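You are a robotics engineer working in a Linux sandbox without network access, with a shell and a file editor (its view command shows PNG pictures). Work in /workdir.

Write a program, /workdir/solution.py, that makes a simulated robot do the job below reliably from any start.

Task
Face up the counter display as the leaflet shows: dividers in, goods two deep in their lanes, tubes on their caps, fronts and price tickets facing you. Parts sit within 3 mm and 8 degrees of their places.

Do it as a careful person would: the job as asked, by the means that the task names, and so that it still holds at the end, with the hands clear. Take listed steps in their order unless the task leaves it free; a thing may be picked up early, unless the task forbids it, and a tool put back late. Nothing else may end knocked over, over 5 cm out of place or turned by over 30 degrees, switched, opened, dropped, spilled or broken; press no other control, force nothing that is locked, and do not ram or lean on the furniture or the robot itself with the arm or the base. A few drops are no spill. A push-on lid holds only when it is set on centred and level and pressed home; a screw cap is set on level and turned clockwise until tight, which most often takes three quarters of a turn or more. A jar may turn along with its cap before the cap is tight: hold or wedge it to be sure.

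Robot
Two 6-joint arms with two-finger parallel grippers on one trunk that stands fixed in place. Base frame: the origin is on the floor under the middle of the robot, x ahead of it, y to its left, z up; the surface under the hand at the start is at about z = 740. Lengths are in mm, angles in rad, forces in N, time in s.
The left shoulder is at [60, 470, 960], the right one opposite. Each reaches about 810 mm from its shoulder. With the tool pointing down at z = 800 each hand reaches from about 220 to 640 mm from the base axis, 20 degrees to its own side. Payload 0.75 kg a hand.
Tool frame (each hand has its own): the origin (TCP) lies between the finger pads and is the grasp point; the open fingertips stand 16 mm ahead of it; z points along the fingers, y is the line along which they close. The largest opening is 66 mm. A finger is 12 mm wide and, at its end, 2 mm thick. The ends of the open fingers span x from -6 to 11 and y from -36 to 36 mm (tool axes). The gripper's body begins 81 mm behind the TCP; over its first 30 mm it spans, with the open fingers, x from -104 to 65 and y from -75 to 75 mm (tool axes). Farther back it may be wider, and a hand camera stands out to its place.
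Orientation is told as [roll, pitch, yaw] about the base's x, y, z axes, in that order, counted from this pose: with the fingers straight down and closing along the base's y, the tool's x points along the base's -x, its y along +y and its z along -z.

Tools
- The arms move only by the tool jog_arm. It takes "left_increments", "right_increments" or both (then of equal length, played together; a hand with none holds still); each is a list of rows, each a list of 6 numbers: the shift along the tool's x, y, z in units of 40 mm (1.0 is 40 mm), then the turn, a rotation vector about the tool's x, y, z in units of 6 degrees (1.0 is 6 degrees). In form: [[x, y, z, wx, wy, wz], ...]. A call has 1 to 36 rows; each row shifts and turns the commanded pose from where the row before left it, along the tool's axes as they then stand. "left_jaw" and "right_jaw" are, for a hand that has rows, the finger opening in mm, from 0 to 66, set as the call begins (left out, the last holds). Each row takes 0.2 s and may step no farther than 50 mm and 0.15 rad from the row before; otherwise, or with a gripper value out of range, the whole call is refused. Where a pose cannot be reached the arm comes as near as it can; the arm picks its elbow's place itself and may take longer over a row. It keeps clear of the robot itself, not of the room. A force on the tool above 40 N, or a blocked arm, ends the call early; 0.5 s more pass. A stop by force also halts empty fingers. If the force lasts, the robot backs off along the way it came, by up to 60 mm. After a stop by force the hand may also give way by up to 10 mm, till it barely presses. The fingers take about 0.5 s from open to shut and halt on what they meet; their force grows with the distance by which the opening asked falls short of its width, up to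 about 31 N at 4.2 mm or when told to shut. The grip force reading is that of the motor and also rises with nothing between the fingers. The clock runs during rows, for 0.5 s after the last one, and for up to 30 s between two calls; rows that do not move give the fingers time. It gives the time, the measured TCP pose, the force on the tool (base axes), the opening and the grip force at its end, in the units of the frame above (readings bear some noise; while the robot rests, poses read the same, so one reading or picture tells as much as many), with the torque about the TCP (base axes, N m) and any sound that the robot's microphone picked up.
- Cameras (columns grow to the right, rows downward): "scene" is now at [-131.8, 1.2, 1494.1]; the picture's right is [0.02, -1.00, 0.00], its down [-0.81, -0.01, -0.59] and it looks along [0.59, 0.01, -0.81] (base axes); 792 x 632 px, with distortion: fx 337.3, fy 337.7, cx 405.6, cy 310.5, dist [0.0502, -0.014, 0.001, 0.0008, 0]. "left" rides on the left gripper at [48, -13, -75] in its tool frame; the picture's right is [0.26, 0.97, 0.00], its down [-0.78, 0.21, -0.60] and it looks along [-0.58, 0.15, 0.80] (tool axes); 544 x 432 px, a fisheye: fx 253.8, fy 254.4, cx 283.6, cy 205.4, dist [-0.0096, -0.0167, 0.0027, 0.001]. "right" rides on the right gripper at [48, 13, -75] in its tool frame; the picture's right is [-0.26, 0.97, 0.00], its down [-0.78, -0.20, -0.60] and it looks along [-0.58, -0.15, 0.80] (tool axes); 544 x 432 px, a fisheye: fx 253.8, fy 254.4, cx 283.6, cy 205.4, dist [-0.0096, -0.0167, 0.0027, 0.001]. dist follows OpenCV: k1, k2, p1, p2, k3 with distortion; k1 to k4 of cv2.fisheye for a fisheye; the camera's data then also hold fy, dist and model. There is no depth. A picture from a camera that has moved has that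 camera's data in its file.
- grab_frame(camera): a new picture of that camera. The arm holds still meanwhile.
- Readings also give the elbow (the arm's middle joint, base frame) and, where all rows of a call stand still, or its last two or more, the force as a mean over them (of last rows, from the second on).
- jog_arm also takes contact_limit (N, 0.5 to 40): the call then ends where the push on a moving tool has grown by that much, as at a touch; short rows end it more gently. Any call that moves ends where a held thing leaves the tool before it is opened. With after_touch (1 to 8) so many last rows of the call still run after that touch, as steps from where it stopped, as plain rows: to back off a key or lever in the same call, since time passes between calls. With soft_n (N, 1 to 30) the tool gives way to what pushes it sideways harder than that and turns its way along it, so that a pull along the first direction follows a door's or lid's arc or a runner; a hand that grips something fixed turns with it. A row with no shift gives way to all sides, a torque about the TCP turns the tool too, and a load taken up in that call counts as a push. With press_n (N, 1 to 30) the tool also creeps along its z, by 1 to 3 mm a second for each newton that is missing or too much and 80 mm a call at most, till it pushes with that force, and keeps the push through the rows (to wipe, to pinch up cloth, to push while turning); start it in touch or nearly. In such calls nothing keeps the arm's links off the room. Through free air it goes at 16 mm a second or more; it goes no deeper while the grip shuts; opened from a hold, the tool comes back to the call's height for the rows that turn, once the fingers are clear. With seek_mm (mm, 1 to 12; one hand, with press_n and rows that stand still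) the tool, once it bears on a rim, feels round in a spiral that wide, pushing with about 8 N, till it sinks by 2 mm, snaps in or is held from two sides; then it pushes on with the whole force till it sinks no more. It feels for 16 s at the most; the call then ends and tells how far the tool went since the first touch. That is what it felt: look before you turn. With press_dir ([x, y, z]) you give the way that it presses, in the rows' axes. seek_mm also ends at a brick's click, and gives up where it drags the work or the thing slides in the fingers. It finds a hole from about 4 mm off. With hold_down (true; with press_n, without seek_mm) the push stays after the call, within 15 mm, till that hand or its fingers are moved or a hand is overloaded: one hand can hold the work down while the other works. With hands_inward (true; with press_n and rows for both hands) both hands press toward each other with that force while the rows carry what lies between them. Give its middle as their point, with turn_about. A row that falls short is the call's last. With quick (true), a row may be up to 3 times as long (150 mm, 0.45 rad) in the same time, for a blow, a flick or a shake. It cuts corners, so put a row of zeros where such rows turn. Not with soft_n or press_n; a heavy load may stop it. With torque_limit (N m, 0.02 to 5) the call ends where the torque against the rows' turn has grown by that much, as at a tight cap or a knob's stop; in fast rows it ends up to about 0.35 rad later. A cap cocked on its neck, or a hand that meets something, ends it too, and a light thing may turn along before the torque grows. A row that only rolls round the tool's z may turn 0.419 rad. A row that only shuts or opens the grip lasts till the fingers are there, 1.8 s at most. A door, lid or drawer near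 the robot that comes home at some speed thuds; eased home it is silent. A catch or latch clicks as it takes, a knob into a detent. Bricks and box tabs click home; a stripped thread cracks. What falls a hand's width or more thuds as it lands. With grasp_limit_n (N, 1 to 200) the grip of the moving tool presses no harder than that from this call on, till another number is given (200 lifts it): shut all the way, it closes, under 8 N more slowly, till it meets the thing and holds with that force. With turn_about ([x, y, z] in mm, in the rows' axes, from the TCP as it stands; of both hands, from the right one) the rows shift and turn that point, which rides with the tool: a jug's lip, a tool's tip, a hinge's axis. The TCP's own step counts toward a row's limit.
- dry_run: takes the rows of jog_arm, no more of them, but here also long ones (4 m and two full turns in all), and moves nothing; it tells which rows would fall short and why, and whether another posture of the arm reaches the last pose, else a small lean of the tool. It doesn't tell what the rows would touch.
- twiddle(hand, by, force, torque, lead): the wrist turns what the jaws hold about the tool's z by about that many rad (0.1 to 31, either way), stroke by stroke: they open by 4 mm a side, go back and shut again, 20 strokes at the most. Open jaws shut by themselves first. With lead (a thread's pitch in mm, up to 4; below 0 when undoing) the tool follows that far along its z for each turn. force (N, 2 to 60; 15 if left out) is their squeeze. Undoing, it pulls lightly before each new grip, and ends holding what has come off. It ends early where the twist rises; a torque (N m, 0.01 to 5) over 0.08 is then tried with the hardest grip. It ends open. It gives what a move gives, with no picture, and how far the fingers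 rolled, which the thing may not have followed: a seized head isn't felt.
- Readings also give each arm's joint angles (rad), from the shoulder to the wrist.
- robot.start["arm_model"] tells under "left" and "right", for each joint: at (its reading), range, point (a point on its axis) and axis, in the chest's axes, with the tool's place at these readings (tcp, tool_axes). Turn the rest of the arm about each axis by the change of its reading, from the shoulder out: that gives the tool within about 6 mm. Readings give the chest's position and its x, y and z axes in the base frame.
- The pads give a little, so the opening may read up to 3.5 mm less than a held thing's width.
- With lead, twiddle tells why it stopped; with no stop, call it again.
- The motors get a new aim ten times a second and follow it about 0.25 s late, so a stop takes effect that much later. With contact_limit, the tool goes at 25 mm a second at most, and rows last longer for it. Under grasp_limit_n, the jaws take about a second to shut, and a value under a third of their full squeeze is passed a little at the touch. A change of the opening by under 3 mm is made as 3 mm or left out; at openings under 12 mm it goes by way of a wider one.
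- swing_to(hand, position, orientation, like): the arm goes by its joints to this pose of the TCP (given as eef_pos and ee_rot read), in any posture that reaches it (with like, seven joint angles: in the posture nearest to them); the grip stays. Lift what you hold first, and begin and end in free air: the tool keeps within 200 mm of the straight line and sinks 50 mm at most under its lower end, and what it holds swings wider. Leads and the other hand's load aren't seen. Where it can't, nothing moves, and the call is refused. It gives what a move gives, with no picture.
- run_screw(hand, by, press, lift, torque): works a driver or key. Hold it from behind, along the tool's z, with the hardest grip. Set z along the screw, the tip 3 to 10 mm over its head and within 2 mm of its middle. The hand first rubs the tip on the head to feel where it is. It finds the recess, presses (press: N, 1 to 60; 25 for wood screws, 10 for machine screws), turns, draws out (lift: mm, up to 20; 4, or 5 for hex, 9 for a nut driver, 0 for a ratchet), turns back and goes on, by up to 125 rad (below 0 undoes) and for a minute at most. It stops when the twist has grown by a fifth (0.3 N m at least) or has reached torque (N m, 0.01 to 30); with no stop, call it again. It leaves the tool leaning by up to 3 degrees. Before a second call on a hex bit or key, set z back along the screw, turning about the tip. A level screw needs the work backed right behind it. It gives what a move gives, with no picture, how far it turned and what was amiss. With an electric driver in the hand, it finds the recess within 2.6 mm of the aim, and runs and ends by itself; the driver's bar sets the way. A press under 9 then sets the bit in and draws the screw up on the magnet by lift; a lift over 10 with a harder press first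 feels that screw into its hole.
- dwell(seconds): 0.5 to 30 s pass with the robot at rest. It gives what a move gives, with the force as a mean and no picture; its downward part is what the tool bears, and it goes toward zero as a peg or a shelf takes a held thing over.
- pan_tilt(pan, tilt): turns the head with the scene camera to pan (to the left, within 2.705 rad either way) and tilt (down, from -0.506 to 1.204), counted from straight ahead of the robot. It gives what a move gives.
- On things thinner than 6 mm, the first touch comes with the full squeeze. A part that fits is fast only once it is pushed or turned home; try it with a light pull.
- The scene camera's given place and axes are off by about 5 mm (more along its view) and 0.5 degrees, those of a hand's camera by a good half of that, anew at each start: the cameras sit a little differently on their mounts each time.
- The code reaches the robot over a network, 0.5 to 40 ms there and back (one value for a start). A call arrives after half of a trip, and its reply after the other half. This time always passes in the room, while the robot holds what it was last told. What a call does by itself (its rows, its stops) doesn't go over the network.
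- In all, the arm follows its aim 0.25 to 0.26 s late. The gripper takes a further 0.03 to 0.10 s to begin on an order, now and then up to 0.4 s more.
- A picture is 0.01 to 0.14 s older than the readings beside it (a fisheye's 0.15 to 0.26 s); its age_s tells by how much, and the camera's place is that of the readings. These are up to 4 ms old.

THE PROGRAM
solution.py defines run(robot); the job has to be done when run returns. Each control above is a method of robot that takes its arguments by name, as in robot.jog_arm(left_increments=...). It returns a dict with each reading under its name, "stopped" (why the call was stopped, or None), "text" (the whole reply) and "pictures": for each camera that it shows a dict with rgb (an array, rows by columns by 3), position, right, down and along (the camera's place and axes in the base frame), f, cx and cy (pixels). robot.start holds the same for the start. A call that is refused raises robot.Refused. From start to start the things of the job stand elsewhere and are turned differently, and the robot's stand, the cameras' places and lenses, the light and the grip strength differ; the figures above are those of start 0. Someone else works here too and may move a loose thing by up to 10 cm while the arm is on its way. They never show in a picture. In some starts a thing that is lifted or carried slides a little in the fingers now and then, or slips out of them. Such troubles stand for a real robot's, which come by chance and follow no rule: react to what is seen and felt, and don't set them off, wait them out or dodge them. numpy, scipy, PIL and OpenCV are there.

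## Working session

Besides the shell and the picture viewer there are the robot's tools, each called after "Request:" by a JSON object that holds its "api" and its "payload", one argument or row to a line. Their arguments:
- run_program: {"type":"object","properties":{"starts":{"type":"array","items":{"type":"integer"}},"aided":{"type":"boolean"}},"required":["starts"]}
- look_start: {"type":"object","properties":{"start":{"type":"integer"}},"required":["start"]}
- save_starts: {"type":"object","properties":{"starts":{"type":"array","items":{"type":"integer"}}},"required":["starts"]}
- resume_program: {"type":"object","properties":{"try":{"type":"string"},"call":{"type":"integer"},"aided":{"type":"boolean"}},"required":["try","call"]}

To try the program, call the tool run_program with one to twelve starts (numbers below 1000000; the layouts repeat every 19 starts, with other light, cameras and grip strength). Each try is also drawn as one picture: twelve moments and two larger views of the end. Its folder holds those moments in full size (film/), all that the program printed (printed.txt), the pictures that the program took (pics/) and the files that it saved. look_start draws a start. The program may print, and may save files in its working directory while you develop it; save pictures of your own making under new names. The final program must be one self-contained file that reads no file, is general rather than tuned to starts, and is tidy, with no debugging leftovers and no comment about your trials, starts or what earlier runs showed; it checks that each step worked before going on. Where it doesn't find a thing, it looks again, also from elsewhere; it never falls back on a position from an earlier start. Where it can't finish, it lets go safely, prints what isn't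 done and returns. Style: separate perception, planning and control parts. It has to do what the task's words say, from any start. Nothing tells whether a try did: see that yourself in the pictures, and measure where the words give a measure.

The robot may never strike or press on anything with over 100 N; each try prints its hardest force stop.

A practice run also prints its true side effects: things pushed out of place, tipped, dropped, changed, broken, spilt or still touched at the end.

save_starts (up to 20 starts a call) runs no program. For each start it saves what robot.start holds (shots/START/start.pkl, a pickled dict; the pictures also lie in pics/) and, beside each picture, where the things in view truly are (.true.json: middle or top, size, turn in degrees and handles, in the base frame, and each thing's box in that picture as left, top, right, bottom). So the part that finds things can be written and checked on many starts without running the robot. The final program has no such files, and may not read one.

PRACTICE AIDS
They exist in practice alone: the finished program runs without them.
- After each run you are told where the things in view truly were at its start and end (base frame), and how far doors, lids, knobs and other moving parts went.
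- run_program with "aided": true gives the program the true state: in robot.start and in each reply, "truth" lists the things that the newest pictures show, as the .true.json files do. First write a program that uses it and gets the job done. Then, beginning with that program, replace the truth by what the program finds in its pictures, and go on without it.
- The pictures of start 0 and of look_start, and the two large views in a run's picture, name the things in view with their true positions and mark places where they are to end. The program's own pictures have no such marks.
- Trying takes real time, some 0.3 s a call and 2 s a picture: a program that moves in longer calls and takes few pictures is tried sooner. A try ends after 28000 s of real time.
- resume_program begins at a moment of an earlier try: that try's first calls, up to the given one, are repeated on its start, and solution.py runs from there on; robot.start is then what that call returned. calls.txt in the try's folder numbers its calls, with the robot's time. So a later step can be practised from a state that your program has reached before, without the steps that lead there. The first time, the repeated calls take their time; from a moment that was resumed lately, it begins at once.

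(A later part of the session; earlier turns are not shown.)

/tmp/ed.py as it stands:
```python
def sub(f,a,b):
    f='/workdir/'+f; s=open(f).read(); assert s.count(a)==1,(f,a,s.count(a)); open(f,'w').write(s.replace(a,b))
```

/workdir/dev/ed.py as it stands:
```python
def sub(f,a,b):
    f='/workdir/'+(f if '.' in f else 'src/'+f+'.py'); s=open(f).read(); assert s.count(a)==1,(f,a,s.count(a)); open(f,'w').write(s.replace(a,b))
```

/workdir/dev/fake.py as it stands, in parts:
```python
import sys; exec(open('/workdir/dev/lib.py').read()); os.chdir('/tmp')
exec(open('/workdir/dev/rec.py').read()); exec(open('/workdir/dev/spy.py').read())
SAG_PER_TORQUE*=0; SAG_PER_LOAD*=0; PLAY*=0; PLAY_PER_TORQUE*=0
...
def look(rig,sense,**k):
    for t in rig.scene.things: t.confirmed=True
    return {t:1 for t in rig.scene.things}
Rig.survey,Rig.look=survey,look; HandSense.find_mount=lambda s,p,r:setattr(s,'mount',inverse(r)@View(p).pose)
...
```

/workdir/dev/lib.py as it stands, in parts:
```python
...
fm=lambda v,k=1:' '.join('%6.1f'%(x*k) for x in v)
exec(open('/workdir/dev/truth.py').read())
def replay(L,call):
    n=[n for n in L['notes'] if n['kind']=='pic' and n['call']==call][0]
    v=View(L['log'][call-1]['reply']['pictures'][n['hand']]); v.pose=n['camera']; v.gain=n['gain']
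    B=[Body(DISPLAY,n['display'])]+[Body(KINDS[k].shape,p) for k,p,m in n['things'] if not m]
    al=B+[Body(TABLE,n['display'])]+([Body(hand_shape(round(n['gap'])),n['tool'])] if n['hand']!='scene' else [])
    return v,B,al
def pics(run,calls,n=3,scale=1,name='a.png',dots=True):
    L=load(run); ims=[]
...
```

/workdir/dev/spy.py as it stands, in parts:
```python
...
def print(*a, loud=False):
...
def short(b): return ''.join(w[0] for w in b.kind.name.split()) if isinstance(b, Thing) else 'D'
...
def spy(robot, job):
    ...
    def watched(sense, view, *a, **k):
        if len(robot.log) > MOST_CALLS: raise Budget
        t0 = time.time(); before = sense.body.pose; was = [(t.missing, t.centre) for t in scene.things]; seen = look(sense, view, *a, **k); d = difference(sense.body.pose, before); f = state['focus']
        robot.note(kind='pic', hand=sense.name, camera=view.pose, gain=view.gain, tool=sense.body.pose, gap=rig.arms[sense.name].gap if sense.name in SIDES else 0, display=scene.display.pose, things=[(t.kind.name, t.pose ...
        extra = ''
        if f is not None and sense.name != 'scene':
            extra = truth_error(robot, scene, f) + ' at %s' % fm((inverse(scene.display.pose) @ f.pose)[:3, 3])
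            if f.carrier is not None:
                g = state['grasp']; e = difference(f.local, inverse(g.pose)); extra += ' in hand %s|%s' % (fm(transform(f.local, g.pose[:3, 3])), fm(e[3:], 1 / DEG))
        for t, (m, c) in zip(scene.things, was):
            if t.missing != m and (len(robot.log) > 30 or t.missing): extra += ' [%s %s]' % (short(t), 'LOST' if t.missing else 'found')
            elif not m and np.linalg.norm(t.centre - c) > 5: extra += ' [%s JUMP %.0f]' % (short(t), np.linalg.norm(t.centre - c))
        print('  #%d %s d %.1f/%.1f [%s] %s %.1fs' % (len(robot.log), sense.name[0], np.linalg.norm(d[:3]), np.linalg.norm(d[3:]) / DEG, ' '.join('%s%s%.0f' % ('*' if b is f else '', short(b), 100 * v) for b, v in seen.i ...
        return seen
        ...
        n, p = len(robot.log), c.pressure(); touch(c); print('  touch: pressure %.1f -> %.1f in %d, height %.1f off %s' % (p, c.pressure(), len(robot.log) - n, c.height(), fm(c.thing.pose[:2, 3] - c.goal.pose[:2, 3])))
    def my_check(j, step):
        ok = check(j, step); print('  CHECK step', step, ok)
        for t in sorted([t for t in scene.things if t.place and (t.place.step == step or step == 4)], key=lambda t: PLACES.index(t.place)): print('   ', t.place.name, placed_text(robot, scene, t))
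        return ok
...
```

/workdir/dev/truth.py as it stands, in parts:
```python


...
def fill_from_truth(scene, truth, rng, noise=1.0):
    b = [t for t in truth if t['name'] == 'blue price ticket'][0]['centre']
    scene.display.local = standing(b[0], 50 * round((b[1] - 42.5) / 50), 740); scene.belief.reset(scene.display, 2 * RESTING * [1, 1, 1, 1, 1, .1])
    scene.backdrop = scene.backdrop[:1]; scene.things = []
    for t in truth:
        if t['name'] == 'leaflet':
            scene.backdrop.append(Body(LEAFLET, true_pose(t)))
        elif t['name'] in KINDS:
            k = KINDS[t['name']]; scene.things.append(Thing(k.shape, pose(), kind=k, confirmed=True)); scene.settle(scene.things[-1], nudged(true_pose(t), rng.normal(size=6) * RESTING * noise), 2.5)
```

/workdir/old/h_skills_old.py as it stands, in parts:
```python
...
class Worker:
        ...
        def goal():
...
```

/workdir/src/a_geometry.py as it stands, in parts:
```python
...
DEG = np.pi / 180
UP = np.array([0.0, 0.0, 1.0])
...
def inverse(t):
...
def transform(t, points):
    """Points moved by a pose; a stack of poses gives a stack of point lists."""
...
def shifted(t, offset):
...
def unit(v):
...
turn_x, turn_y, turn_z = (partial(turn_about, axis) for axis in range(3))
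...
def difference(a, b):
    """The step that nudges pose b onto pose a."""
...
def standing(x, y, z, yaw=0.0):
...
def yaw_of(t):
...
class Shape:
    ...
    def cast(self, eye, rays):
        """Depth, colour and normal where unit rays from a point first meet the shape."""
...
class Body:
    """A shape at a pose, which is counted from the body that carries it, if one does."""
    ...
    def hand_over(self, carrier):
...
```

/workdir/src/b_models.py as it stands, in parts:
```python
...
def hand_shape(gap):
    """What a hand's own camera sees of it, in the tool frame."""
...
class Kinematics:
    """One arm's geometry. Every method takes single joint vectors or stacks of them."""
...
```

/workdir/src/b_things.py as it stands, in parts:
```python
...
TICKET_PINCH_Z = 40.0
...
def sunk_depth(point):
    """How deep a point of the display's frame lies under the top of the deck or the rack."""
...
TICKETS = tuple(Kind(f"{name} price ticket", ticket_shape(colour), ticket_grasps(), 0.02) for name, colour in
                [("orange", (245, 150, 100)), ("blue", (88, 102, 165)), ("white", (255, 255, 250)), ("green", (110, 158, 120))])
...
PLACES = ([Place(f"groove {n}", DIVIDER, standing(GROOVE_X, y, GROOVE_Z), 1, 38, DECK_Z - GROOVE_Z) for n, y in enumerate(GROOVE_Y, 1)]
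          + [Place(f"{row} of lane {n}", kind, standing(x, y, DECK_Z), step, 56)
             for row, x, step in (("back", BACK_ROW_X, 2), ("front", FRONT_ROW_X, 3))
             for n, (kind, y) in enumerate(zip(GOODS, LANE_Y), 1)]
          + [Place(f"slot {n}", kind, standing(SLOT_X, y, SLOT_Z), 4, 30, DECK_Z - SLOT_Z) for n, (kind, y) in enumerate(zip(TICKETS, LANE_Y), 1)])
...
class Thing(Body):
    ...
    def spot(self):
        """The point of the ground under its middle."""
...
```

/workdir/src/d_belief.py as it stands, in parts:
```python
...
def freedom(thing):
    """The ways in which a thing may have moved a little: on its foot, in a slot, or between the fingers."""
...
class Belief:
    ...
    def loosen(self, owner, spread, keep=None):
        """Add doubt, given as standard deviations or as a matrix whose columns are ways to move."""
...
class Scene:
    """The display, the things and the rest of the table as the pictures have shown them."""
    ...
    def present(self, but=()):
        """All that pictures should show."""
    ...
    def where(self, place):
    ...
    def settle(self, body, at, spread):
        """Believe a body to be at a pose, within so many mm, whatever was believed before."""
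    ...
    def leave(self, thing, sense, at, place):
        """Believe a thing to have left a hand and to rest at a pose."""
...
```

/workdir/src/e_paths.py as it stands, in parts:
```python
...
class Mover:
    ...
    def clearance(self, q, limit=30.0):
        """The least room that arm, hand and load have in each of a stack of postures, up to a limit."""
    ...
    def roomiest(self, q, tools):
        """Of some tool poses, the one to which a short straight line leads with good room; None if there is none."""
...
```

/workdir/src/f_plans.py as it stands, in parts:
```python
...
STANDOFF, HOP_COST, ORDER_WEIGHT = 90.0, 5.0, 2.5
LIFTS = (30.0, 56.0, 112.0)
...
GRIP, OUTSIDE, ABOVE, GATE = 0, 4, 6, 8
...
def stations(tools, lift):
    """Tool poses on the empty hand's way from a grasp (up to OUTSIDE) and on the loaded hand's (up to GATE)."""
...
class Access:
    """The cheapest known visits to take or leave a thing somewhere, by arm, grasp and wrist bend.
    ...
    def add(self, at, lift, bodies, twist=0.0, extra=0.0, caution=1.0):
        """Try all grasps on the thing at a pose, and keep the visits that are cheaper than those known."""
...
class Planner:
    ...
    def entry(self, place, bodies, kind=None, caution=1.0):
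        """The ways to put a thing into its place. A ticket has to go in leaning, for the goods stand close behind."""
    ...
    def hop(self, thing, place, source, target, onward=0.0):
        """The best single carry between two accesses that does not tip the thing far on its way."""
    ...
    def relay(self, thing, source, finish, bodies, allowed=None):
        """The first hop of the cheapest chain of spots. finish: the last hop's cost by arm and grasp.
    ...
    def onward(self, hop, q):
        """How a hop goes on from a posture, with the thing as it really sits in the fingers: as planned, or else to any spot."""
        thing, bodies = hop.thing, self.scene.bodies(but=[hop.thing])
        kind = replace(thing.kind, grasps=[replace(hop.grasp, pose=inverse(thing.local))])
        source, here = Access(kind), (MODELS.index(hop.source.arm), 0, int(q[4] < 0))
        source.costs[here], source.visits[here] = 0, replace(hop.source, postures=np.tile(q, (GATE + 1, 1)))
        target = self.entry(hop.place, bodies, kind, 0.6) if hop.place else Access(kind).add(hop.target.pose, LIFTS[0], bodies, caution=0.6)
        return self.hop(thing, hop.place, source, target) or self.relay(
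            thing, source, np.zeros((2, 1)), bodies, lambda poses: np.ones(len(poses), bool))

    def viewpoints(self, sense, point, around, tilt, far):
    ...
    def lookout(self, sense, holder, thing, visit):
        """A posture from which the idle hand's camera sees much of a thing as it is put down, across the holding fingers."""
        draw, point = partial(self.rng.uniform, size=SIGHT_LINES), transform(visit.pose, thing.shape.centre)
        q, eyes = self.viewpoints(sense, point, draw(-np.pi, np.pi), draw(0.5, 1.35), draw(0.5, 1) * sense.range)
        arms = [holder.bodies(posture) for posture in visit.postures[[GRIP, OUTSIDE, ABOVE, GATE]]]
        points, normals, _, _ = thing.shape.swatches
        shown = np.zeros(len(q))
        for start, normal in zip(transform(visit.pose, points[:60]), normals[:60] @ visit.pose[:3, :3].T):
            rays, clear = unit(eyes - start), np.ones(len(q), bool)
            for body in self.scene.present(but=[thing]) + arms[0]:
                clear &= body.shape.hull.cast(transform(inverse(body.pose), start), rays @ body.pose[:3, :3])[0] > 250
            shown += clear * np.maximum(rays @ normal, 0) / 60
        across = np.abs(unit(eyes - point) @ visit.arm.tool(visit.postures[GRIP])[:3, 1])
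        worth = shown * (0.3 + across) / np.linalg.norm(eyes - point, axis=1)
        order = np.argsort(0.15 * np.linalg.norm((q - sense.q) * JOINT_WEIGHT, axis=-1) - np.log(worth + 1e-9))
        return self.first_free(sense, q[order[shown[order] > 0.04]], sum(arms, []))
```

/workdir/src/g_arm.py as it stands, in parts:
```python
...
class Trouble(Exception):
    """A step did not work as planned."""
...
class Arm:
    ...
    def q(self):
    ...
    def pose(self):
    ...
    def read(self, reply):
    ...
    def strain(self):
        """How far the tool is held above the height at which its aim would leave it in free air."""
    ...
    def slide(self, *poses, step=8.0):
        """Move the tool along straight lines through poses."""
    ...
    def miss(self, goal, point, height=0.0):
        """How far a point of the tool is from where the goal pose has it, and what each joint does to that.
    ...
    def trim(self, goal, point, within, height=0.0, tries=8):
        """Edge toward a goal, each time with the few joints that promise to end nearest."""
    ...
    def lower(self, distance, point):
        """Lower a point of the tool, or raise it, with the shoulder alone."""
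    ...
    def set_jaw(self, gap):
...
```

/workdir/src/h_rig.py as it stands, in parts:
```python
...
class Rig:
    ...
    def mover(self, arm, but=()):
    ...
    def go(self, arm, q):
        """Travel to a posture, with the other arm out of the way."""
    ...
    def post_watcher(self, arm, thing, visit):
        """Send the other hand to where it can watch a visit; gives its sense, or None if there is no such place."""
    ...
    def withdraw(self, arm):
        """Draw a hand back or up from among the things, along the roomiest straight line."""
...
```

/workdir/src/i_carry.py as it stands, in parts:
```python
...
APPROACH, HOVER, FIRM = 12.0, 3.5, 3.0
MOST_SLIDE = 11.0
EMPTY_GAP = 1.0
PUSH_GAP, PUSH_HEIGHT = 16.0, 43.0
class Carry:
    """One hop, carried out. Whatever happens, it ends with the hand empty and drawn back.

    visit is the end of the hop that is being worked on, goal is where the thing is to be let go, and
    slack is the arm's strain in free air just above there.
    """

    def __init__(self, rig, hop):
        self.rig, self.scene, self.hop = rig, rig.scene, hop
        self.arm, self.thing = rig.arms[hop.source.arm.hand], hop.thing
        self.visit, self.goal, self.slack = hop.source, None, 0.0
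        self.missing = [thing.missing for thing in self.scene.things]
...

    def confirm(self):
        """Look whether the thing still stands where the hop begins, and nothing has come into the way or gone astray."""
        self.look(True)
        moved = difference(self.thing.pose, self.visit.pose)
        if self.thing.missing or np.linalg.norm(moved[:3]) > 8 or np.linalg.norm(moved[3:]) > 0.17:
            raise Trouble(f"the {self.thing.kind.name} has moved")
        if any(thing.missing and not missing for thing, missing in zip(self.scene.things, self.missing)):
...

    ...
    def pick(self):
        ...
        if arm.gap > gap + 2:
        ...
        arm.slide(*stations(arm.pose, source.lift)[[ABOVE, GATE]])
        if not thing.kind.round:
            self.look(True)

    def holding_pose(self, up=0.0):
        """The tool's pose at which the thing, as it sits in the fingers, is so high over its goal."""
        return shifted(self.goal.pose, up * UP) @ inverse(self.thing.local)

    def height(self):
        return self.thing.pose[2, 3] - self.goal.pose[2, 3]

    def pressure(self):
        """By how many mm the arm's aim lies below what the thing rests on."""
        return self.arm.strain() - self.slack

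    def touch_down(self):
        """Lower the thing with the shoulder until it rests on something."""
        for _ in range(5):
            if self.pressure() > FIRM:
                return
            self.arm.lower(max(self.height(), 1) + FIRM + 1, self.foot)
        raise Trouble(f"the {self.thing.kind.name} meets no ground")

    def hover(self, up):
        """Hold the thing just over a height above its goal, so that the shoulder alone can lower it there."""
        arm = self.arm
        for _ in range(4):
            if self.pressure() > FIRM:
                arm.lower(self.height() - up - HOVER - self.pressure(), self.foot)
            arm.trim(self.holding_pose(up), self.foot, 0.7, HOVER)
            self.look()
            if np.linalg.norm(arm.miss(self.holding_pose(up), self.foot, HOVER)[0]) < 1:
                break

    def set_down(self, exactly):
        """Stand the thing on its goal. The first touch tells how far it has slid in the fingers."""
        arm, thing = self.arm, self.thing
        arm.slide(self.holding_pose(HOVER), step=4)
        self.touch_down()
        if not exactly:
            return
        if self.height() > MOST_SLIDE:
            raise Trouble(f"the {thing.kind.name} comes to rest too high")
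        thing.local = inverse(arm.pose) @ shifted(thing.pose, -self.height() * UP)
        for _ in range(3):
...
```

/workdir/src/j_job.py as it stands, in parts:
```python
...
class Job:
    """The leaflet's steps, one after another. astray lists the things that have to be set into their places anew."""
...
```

```bash
cd /workdir && cat > /tmp/e4.py <<'E'
exec(open('/workdir/dev/ed.py').read())
sub('f_plans','''            rays, clear = unit(eyes - start), np.ones(len(q), bool)
            for body in self.scene.present(but=[thing]) + arms[0]:
                clear &= body.shape.hull.cast(transform(inverse(body.pose), start), rays @ body.pose[:3, :3])[0] > 250
            shown += clear * np.maximum(rays @ normal, 0) / 60
        across = np.abs(unit(eyes - point) @ visit.arm.tool(visit.postures[GRIP])[:3, 1])
        worth = shown * (0.3 + across) / np.linalg.norm(eyes - point, axis=1)
''','''            rays = unit(eyes - start)
            depths = [b.shape.hull.cast(transform(inverse(b.pose), start), rays @ b.pose[:3, :3])[0] for b in blinds]
            shown += (np.min(depths, 0) > far) * np.maximum(rays @ normal, 0) / 60
        worth = shown / far * (0.3 + np.abs(unit(eyes - point) @ visit.arm.tool(visit.postures[GRIP])[:3, 1]))
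''')
sub('f_plans','''        shown = np.zeros(len(q))
''','''        blinds, far, shown = self.scene.present(but=[thing]) + arms[0], np.linalg.norm(eyes - point, axis=1), np.zeros(len(q))
''')
sub('f_plans','''        """How a hop goes on from a posture, with the thing as it really sits in the fingers: as planned, or else to any spot."""''',
'''        """How a hop goes on from a posture, with the thing as it really sits in the fingers: as planned, or else to any spot.

        A ticket does not stand by itself.
        """''')
sub('f_plans','''        target = self.entry(hop.place, bodies, kind, 0.6) if hop.place else Access(kind).add(hop.target.pose, LIFTS[0], bodies, caution=0.6)
        return self.hop(thing, hop.place, source, target) or self.relay(
            thing, source, np.zeros((2, 1)), bodies, lambda poses: np.ones(len(poses), bool))
''','''        if hop.place:
            target = self.entry(hop.place, bodies, kind, 0.5)
        else:
            target = Access(kind).add(hop.target.pose, hop.target.lift, bodies, caution=0.5)
        planned = self.hop(thing, hop.place, source, target)
        if planned or thing.kind in TICKETS:
            return planned
        return self.relay(thing, source, np.zeros((2, 1)), bodies, lambda poses: np.ones(len(poses), bool))
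''')
s=open('/workdir/src/i_carry.py').read()
a=s.index('    visit is the end'); b=s.index('    def confirm(')
s=s[:a]+'''    visit is the end of the hop that is being worked on, goal is where the thing is to be let go, slack is the
    arm's strain in free air just above there, and watcher is the other hand's sense while that looks on.
    """

    def __init__(self, rig, hop):
        self.rig, self.scene, self.hop = rig, rig.scene, hop
        self.arm, self.thing = rig.arms[hop.source.arm.hand], hop.thing
        self.visit, self.goal, self.slack, self.watcher = hop.source, None, 0.0, None
        self.missing = [thing.missing for thing in self.scene.things]

    @property
    def holds(self):
        return self.thing.carrier is not None and self.arm.gap > EMPTY_GAP

    @property
    def foot(self):
        return self.thing.local[:3, 3]

    def run(self):
        source = self.hop.source
        way_back = replace(self.hop, place=self.thing.place, target=replace(source, pose=source.pose @ standing(0, 0, 0, source.twist)))
        try:
            self.pick()
            self.deliver(self.hop)
        except Trouble as trouble:
            self.rig.planner.shunned.append(self.visit)
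            if self.holds and not isinstance(trouble, Slipped):
                with suppress(Trouble):
                    self.deliver(way_back)
            self.let_go()
            raise

    def deliver(self, hop):
        """Take the thing to a hop's target and put it down; the rest of the way is planned anew whenever it has slid."""
        for _ in range(3):
            onward, grip = self.rig.planner.onward(hop, self.arm.q), inverse(self.thing.local)
            if onward is None:
                self.visit = hop.target
                raise Trouble(f"there is nowhere to put the {self.thing.kind.name}")
            self.visit, gate = onward.target, onward.target.postures[GATE]
            if self.watcher is None or np.abs(gate - self.arm.q).max() > 0.2:
                self.watcher = None
                self.rig.go(self.arm, gate)
                self.watcher = self.rig.post_watcher(self.arm, self.thing, self.visit)
                self.look()
            if np.linalg.norm(difference(inverse(self.thing.local), grip) * np.repeat([1, 100], 3)) < 3:
                break
        self.put(onward.place)

    def let_go(self):
        """Set down what the hand still holds right where it is, note where it may be, and draw back."""
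        arm, thing = self.arm, self.thing
        with suppress(Trouble):
            self.slack = arm.strain()
            while self.holds and self.pressure() < 2 * FIRM and thing.spot[2] > self.scene.table.pose[2, 3] - 15:
                arm.slide(shifted(arm.pose, -12 * UP))
        if thing.carrier is not None:
            near = [visit.pose for visit in (self.hop.source, self.visit) if np.linalg.norm(visit.pose[:2, 3] - thing.pose[:2, 3]) < 30]
            ground = near[0][2, 3] if near else self.scene.table.pose[2, 3]
            self.scene.leave(thing, arm.sense, standing(*thing.pose[:2, 3], ground, yaw_of(thing.pose)), None)
            thing.confirmed = False
        if EMPTY_GAP < arm.gap < self.hop.grasp.gap - 3:
            with suppress(Trouble):
                arm.set_jaw(self.hop.grasp.gap)
        self.rig.withdraw(arm)

    def look(self):
        """Look with the hand's own camera, which sees too little of a held thing to find it anew, and with the watcher's."""
        thing = self.thing
        self.rig.look(self.arm.sense, suspects=[thing] * (self.watcher is thing.carrier is None))
        if self.watcher:
            if thing.carrier:
                self.scene.belief.loosen(thing, 0.7 * freedom(thing))
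            self.rig.look(self.watcher, suspects=[thing])

'''+s[b:]
a=s.index('        if not thing.kind.round:\n            self.look(True)')
s=s[:a]+'''
    def holding_pose(self, up=0.0):
        """The tool's pose at which the thing, as it sits in the fingers, is so high over its goal."""
        return shifted(self.goal.pose, up * UP) @ inverse(self.thing.local)

    def height(self):
        return self.thing.pose[2, 3] - self.goal.pose[2, 3]

    def most_height(self):
        """How high the corner of the thing's foot is that is farthest over its goal."""
        points = self.thing.shape.points
        points = points[points[:, 2] < 0.1]
        return (transform(self.thing.pose, points) - transform(self.goal.pose, points))[:, 2].max()

    def pressure(self):
        """By how many mm the arm's aim lies below what the thing rests on."""
        return self.arm.strain() - self.slack

    def descend(self, up):
        """Bring the thing to a height over its goal, if the hand has room for that."""
        arm = self.arm
        line = arm.model.line(arm.q, self.holding_pose(up))
        if line is None or replace(self.rig.mover(arm), load=None).clearance(line[-1])[0] < 0:
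            raise Trouble(f"the {self.thing.kind.name} has slid too far in the fingers")
        arm.slide(self.holding_pose(up), step=4)

    def touch_down(self):
        """Lower the thing with the shoulder until it rests on something."""
        for _ in range(5):
            self.arm.lower(max(self.height(), 1) + FIRM + 1, self.foot)
            if self.pressure() > FIRM:
                return
        raise Trouble(f"the {self.thing.kind.name} meets no ground")

    def hover(self, up):
        """Hold the thing just over a height above its goal, so that the shoulder alone can lower it there."""
        arm = self.arm
        for _ in range(4):
            if self.pressure() > FIRM and self.height() < up + HOVER + 2:
                arm.lower(self.height() - up - HOVER - self.pressure(), self.foot)
            arm.trim(self.holding_pose(up), self.foot, 0.7, HOVER)
            self.look()
            if np.linalg.norm(arm.miss(self.holding_pose(up), self.foot, HOVER)[0]) < 1:
                break

    def set_down(self, exactly):
        """Stand the thing on its goal. With no one watching, the first touch tells how far it has slid in the fingers."""
        arm, thing = self.arm, self.thing
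        self.descend(HOVER)
        if not (exactly and self.watcher):
            self.touch_down()
            thing.local = inverse(arm.pose) @ shifted(thing.pose, -min(self.height(), MOST_SLIDE) * UP)
        for _ in range(3 * exactly):
            self.hover(0)
            self.touch_down()
            if np.linalg.norm(thing.pose[:2, 3] - self.goal.pose[:2, 3]) < 1.2:
                break
        if exactly and self.height() > MOST_SLIDE / 2:
            raise Trouble(f"the {thing.kind.name} comes to rest too high")

    def insert(self, depth):
        """Lower the thing so deep into a groove or slot, with both its ends."""
        arm, thing = self.arm, self.thing
        for _ in range(5):
            self.descend(depth + HOVER)
            self.hover(depth)
            arm.lower(self.height() - depth + 3, self.foot)
            arm.slide(self.goal.pose @ pose(None, -2.5 * UP) @ inverse(thing.local), step=2.5)
            self.look()
            if self.most_height() < depth * (0.5 if self.watcher else 0.7):
                return
            arm.lower(self.height() - depth - HOVER - max(self.pressure(), 0) - 3, self.foot)
        raise Trouble(f"the {thing.kind.name} does not go in")

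    def put(self, place):
        arm, thing, visit = self.arm, self.thing, self.visit
        self.goal = Body(thing.shape, visit.pose)
        self.goal.hand_over(self.scene.display)
        depth = sunk_depth(self.goal.local[:3, 3])
        try:
            arm.slide(self.holding_pose(visit.lift), self.holding_pose(depth + APPROACH))
            self.slack = arm.strain()
            self.look()
            if depth:
                self.insert(depth)
            else:
                self.set_down(place is not None)
        except Trouble as trouble:
            if self.holds and not isinstance(trouble, Slipped):
                arm.slide(*stations(arm.pose, visit.lift - max(self.height(), 0))[[ABOVE, GATE]])
            raise
        rest = self.goal.pose if depth else shifted(self.goal.pose, (thing.pose - self.goal.pose)[:3, 3] * [1, 1, 0])
        self.scene.leave(thing, arm.sense, rest, place)
        if place and thing.kind in TICKETS:
            arm.set_jaw(PUSH_GAP)
            self.straighten()
        else:
            arm.set_jaw(self.hop.grasp.gap)
        for _ in range(2):
            arm.slide(arm.pose @ pose(None, (0, 0, -STANDOFF / 2)))
            self.look()

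    def straighten(self):
        """Push a leaning ticket upright with the near fingertip, so that it drops into its slot."""
        arm, thing = self.arm, self.thing
        leans = np.arange(15, 36, 3) * DEG
        for tip in (-2.0, -0.5, 1.0):
            seat = self.scene.where(thing.place)
            tools = (seat @ pose(turn_y(-leans), (tip, 0, PUSH_HEIGHT))
                     @ pose(None, (PUSH_GAP / 2, 0, -TICKET_PINCH_Z)) @ self.hop.grasp.pose)
            tool = self.rig.mover(arm, but=[thing]).roomiest(arm.q, tools)
            if tool is None:
                raise Trouble(f"the {thing.kind.name} cannot be pushed upright")
            arm.slide(tool, step=3)
            self.scene.settle(thing, seat, 2)
            self.look()
            off = inverse(seat) @ thing.pose
            if not self.watcher or off[2, 3] < 2.5 and off[0, 2] > -0.08:
                break
'''
s=s.replace('self.look(True)','self.look()')
open('/workdir/src/i_carry.py','w').write(s)
E
python /tmp/e4.py; sed -n 85,125p src/i_carry.py
```

```text
        self.rig.look(self.arm.sense, suspects=[thing] * (self.watcher is thing.carrier is None))
        if self.watcher:
            if thing.carrier:
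                self.scene.belief.loosen(thing, 0.7 * freedom(thing))
            self.rig.look(self.watcher, suspects=[thing])

    def confirm(self):
        """Look whether the thing still stands where the hop begins, and nothing has come into the way or gone astray."""
        self.look()
        moved = difference(self.thing.pose, self.visit.pose)
        if self.thing.missing or np.linalg.norm(moved[:3]) > 8 or np.linalg.norm(moved[3:]) > 0.17:
            raise Trouble(f"the {self.thing.kind.name} has moved")
        if any(thing.missing and not missing for thing, missing in zip(self.scene.things, self.missing)):
            raise Trouble("something has been moved")
        line = self.arm.model.line(self.arm.q, self.grasp_pose())
        if line is None or self.rig.mover(self.arm, but=[self.thing]).clearance(line).min() < 1:
            raise Trouble(f"something is in the way to the {self.thing.kind.name}")

    def grasp_pose(self, back=0.0):
        return self.thing.pose @ standing(0, 0, 0, self.hop.source.twist) @ self.hop.grasp.pose @ pose(None, (0, 0, -back))

    def pick(self):
        arm, thing, grasp, source = self.arm, self.thing, self.hop.grasp, self.hop.source
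        gap = WIDE_OPEN if source.twist else grasp.gap
        if arm.gap > gap + 2:
            arm.set_jaw(gap)
        self.rig.go(arm, source.postures[OUTSIDE])
        if arm.gap < gap - 2:
            arm.set_jaw(gap)
        self.rig.look(self.rig.head)
        self.confirm()
        arm.slide(self.grasp_pose(36))
        self.confirm()
        arm.trim(self.grasp_pose(36), TCP, 2.0, tries=3)
        arm.slide(self.grasp_pose())
        arm.trim(self.grasp_pose(), TCP, 1.3, tries=3)
        arm.set_jaw(0)
        if arm.gap < EMPTY_GAP or abs(arm.gap - grasp.width) > 5:
            thing.place, thing.confirmed, thing.looks = None, False, 0
            arm.set_jaw(gap)
            raise Trouble(f"the fingers did not close on the {thing.kind.name}")
```

```bash
cd /workdir && cat > /tmp/e5.py <<'E'
exec(open('/workdir/dev/ed.py').read())
sub('dev/spy.py',"display=scene.display.pose, things=","arms={a.hand: (a.q, a.gap) for a in rig.arms.values()}, display=scene.display.pose, things=")
sub('dev/spy.py',"""    def my_check(j, step):""","""    post = rig.post_watcher
    def my_post(arm, thing, visit):
        t0 = time.time(); w = post(arm, thing, visit)
        if w is None: print('  NO WATCHER')
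        else:
            e = (w.body.pose @ w.mount)[:3, 3] - transform(visit.pose, thing.shape.centre)
            print('  watcher far %.0f az %.0f elev %.0f across %.2f' % (np.linalg.norm(e), np.arctan2(-e[1], -e[0]) / DEG, np.arcsin(unit(e)[2]) / DEG, abs(unit(e) @ visit.arm.tool(visit.postures[GRIP])[:3, 1])))
        return w
    rig.post_watcher = my_post
    def my_check(j, step):""")
sub('dev/spy.py',"""was = [(t.missing, t.centre) for t in scene.things];""","""was = [(t.missing, t.centre, t.pose) for t in scene.things];""")
sub('dev/spy.py',"""        for t, (m, c) in zip(scene.things, was):
""","""        for t, (m, c, p) in zip(scene.things, was):
            if not m and np.linalg.norm(difference(p, t.pose)[3:]) > .5: extra += ' [%s TURN %.0f]' % (short(t), np.linalg.norm(difference(p, t.pose)[3:]) / DEG)
""")
sub('dev/lib.py',"""    return v,B,al
""","""    for h,(q,g) in n.get('arms',{}).items():
        if h!=n['hand']: al=[Kinematics(h).body(q),Body(hand_shape(round(g)),Kinematics(h).tool(q))]+al
    return v,B,al
""")
sub('dev/fake.py',"""    for t in rig.scene.things: t.confirmed=True
""","""    for t in rig.scene.things: t.confirmed=True; t.facing=np.array([1e4,0])
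""")
sub('dev/truth.py',"kind=k, confirmed=True)","kind=k, confirmed=True, facing=np.array([1e4,0]))")
E
python /tmp/e5.py; cat > dev/tickets.py <<'E'
STEPS = [4]
Job.empty_places = lambda j, step: [p for p in PLACES if p.step == 4 and all(t.place is not p for t in j.scene.things)]
_bodies = Scene.bodies
def _virtual(sc):
    if not hasattr(sc, 'ghosts'): sc.ghosts = [Body(p.kind.shape, p.local, sc.display) for p in PLACES if p.step == 3]
    return sc.ghosts
Scene.bodies = lambda sc, but=(): _bodies(sc, but) + _virtual(sc)
Scene.present = lambda sc, but=(): _bodies(sc, [*but] + [t for t in sc.things if t.missing])
_outlook = Planner.outlook
Planner.outlook = lambda p, filled, waiting: _outlook(p, filled | {q for q in PLACES if q.step == 3}, waiting)
MOST_CALLS = 450
E
cd dev; (time python fake.py 3 | tail -5) 2>&1 & (time python fake.py 6 0.01| tail -12) 2>&1; wait; grep -c HOP /tmp/spy3.txt; grep -A1 'HOP' /tmp/spy3.txt | head -0; grep 'HOP\|atcher\|WATCH' /tmp/spy3.txt | cut -c1-130
```

```text
The display is faced up.
END calls 462 hops 22 t 1392 real 185 cpu 185

real	3m6.356s
user	2m54.850s
sys	0m9.804s
STOPPED 51 jog_arm fake stop
Trying anew, for the right arm was stopped: fake stop.
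STOPPED 289 jog_arm fake stop
Trying anew, for the right arm was stopped: fake stop.
Trying anew, for the fingers did not close on the green serum box.
STOPPED 533 jog_arm fake stop
Trying anew, for the right arm was stopped: fake stop.
STOPPED 556 jog_arm fake stop
Trying anew, for the right arm was stopped: fake stop.
STOPPED 574 jog_arm fake stop
The display is faced up.
END calls 608 hops 29 t 1832 real 187 cpu 185

real	3m8.231s
user	2m58.773s
sys	0m6.698s
22
HOP #4 t=13 lane divider       [300. 331.] -> groove 1         ( 168   80  180) l h 47 tilt  0 az   0 lift 30 tw 0 lean 0 cost 3.0
  watcher far 395 az 95 elev 48 across 0.67
HOP #23 t=65 lane divider       [399. 133.] -> groove 2         ( 168    0    0) l h 47 tilt 15 az   0 lift 30 tw 0 lean 0 cost 3.
  watcher far 406 az 72 elev 40 across 0.72
HOP #41 t=119 lane divider       [ 325. -159.] -> groove 3         ( 168  -80  180) l h 47 tilt 42 az 180 lift 30 tw 0 lean 0 cost
  watcher far 417 az 76 elev 36 across 0.78
HOP #62 t=195 green serum box    [ 427. -257.] -> back of lane 4   ( 194 -120    0) r h116 tilt 50 az   0 lift 30 tw 0 lean 0 cost
  watcher far 409 az -85 elev 27 across 0.88
HOP #82 t=257 orange tube        [289. 433.] -> back of lane 1   ( 194  120    0) l h 92 tilt 56 az  30 lift 30 tw 0 lean 0 cost 1
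  watcher far 423 az 93 elev 42 across 0.66
HOP #105 t=322 orange tube        [550. 221.] -> back of lane 1   ( 194  120    0) l h 92 tilt 68 az  15 lift 30 tw 0 lean 0 cost 
  watcher far 370 az 73 elev 34 across 0.71
HOP #125 t=379 white tube         [ 366. -421.] -> spot             ( -61 -292  -79) r h171 tilt  0 az  90 lift 30 tw 0 lean 0 cos
  watcher far 324 az -52 elev 21 across 0.83
HOP #146 t=449 white tube         [ 294. -195.] -> back of lane 3   ( 194  -40    0) l h 92 tilt 62 az 165 lift 30 tw 0 lean 0 cos
  watcher far 353 az 52 elev 34 across 0.76
HOP #168 t=515 navy tube          [ 545. -304.] -> spot             ( -39 -256  -86) r h 92 tilt 68 az 180 lift 30 tw 0 lean 0 cos
  watcher far 266 az -18 elev 20 across 0.87
HOP #187 t=579 navy tube          [ 315. -158.] -> back of lane 2   ( 194   40    0) l h 80 tilt 62 az   0 lift 30 tw 0 lean 0 cos
  watcher far 355 az 64 elev 30 across 0.78
HOP #211 t=657 green serum box    [451. 505.] -> front of lane 4  ( 137 -120    0) l h116 tilt 50 az   0 lift 30 tw 0 lean 0 cost 
  watcher far 416 az 67 elev 28 across 0.81
HOP #232 t=716 white tube         [636. 301.] -> spot             ( 140  370 -170) l h 92 tilt 62 az  90 lift 30 tw 0 lean 0 cost 
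  NO WATCHER
HOP #247 t=762 white tube         [494. 468.] -> front of lane 3  ( 137  -40    0) l h171 tilt 25 az  90 lift 30 tw 0 lean 0 cost 
  watcher far 345 az 28 elev 32 across 0.75
HOP #269 t=824 navy tube          [403. 322.] -> front of lane 2  ( 137   40    0) l h201 tilt 25 az  90 lift 30 tw 0 lean 0 cost 
  watcher far 342 az 35 elev 29 across 0.71
HOP #289 t=884 navy tube          [493. 141.] -> front of lane 2  ( 137   40    0) l h201 tilt 25 az  90 lift 30 tw 0 lean 0 cost 
  watcher far 314 az 25 elev 35 across 0.74
HOP #309 t=938 orange tube        [ 662. -116.] -> spot             ( -69  -56  -70) r h 92 tilt 56 az  30 lift 30 tw 0 lean 0 cos
  watcher far 223 az -88 elev 19 across 0.70
HOP #326 t=992 orange tube        [287.  41.] -> front of lane 1  ( 137  120    0) l h191 tilt 12 az  90 lift 30 tw 0 lean 0 cost 
  watcher far 231 az 15 elev 23 across 0.89
HOP #349 t=1058 orange tube        [493. 221.] -> front of lane 1  ( 137  120    0) l h191 tilt 25 az  90 lift 30 tw 0 lean 0 cost
  watcher far 240 az 17 elev 15 across 0.93
HOP #375 t=1138 white price ticket [360. 229.] -> slot 3           (  82  -40    0) l h 56 tilt  0 az  90 lift 30 tw 0 lean 18 cos
  watcher far 326 az -6 elev 22 across 0.76
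HOP #394 t=1191 blue price ticket  [360. 144.] -> slot 2           (  82   40    0) l h 56 tilt  0 az  90 lift 30 tw 0 lean 18 cos
  watcher far 312 az 6 elev 22 across 0.76
HOP #417 t=1254 green price ticket [357.  59.] -> slot 4           (  82 -120    0) r h 53 tilt 36 az  90 lift 30 tw 0 lean 12 cos
  watcher far 216 az -26 elev 20 across 0.76
HOP #437 t=1311 orange price ticket [357. -27.] -> slot 1           (  82  120    0) l h 53 tilt 36 az  90 lift 30 tw 0 lean 12 co
  watcher far 215 az 28 elev 14 across 0.79
```

```bash
cd /workdir && ls && wc -l src/*.py && ls dev runs | head -100
```

```text
dev
old
pics
runs
shots
solution.py
src
start0
v
   267 src/a_geometry.py
   138 src/b_models.py
   302 src/b_things.py
   278 src/c_vision.py
   114 src/c_watch.py
   249 src/d_belief.py
   159 src/d_finder.py
   101 src/e_paths.py
   338 src/f_plans.py
   198 src/g_arm.py
   136 src/h_rig.py
   246 src/i_carry.py
    99 src/j_job.py
  2625 total
dev:
an10.py
an11.py
an12.py
an13.py
an3.py
an4.py
an5.py
an6.py
an7.py
an8.py
an9.py
ba.py
ba0.py
ba_b.py
ba_d.py
ba_f.py
ba_t.py
bx.sh
chk.py
cmds.py
cs.py
cs2.py
dba.py
e1.py
e10.py
e11.py
e2.py
e3.py
e4.py
e5.py
e6.py
e7.py
e8.py
e9.py
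ed.py
err1.pkl
err1.py
err2.py
fake.py
intr.py
lag.py
lag2.py
lf.py
lib.py
log.pkl
mdl.py
plan.npy
plan2.npy
plate.py
post.py
q.py
rec.py
rect_hand.py
rs.py
s1.py
s2.pkl
s2.py
s3.pkl
s3.py
s4.py
spy.py
st1.py
st2.py
st3.py
st4.py
st5.py
st6.py
sup.py
t1.py
t2.py
t3.py
t4.py
tickets.py
truth.py
tubes.pkl
unwrap.py
xlib.py

runs:
002_start11
003_start7
004_start18
005_start0
006_start2
007_start2
008_start2
009_start2
010_start2
011_start2
012_start2
013_start2
014_start0
014_start1
014_start2
014_start3
014_start4
014_start5
014_start6
014_start7
```

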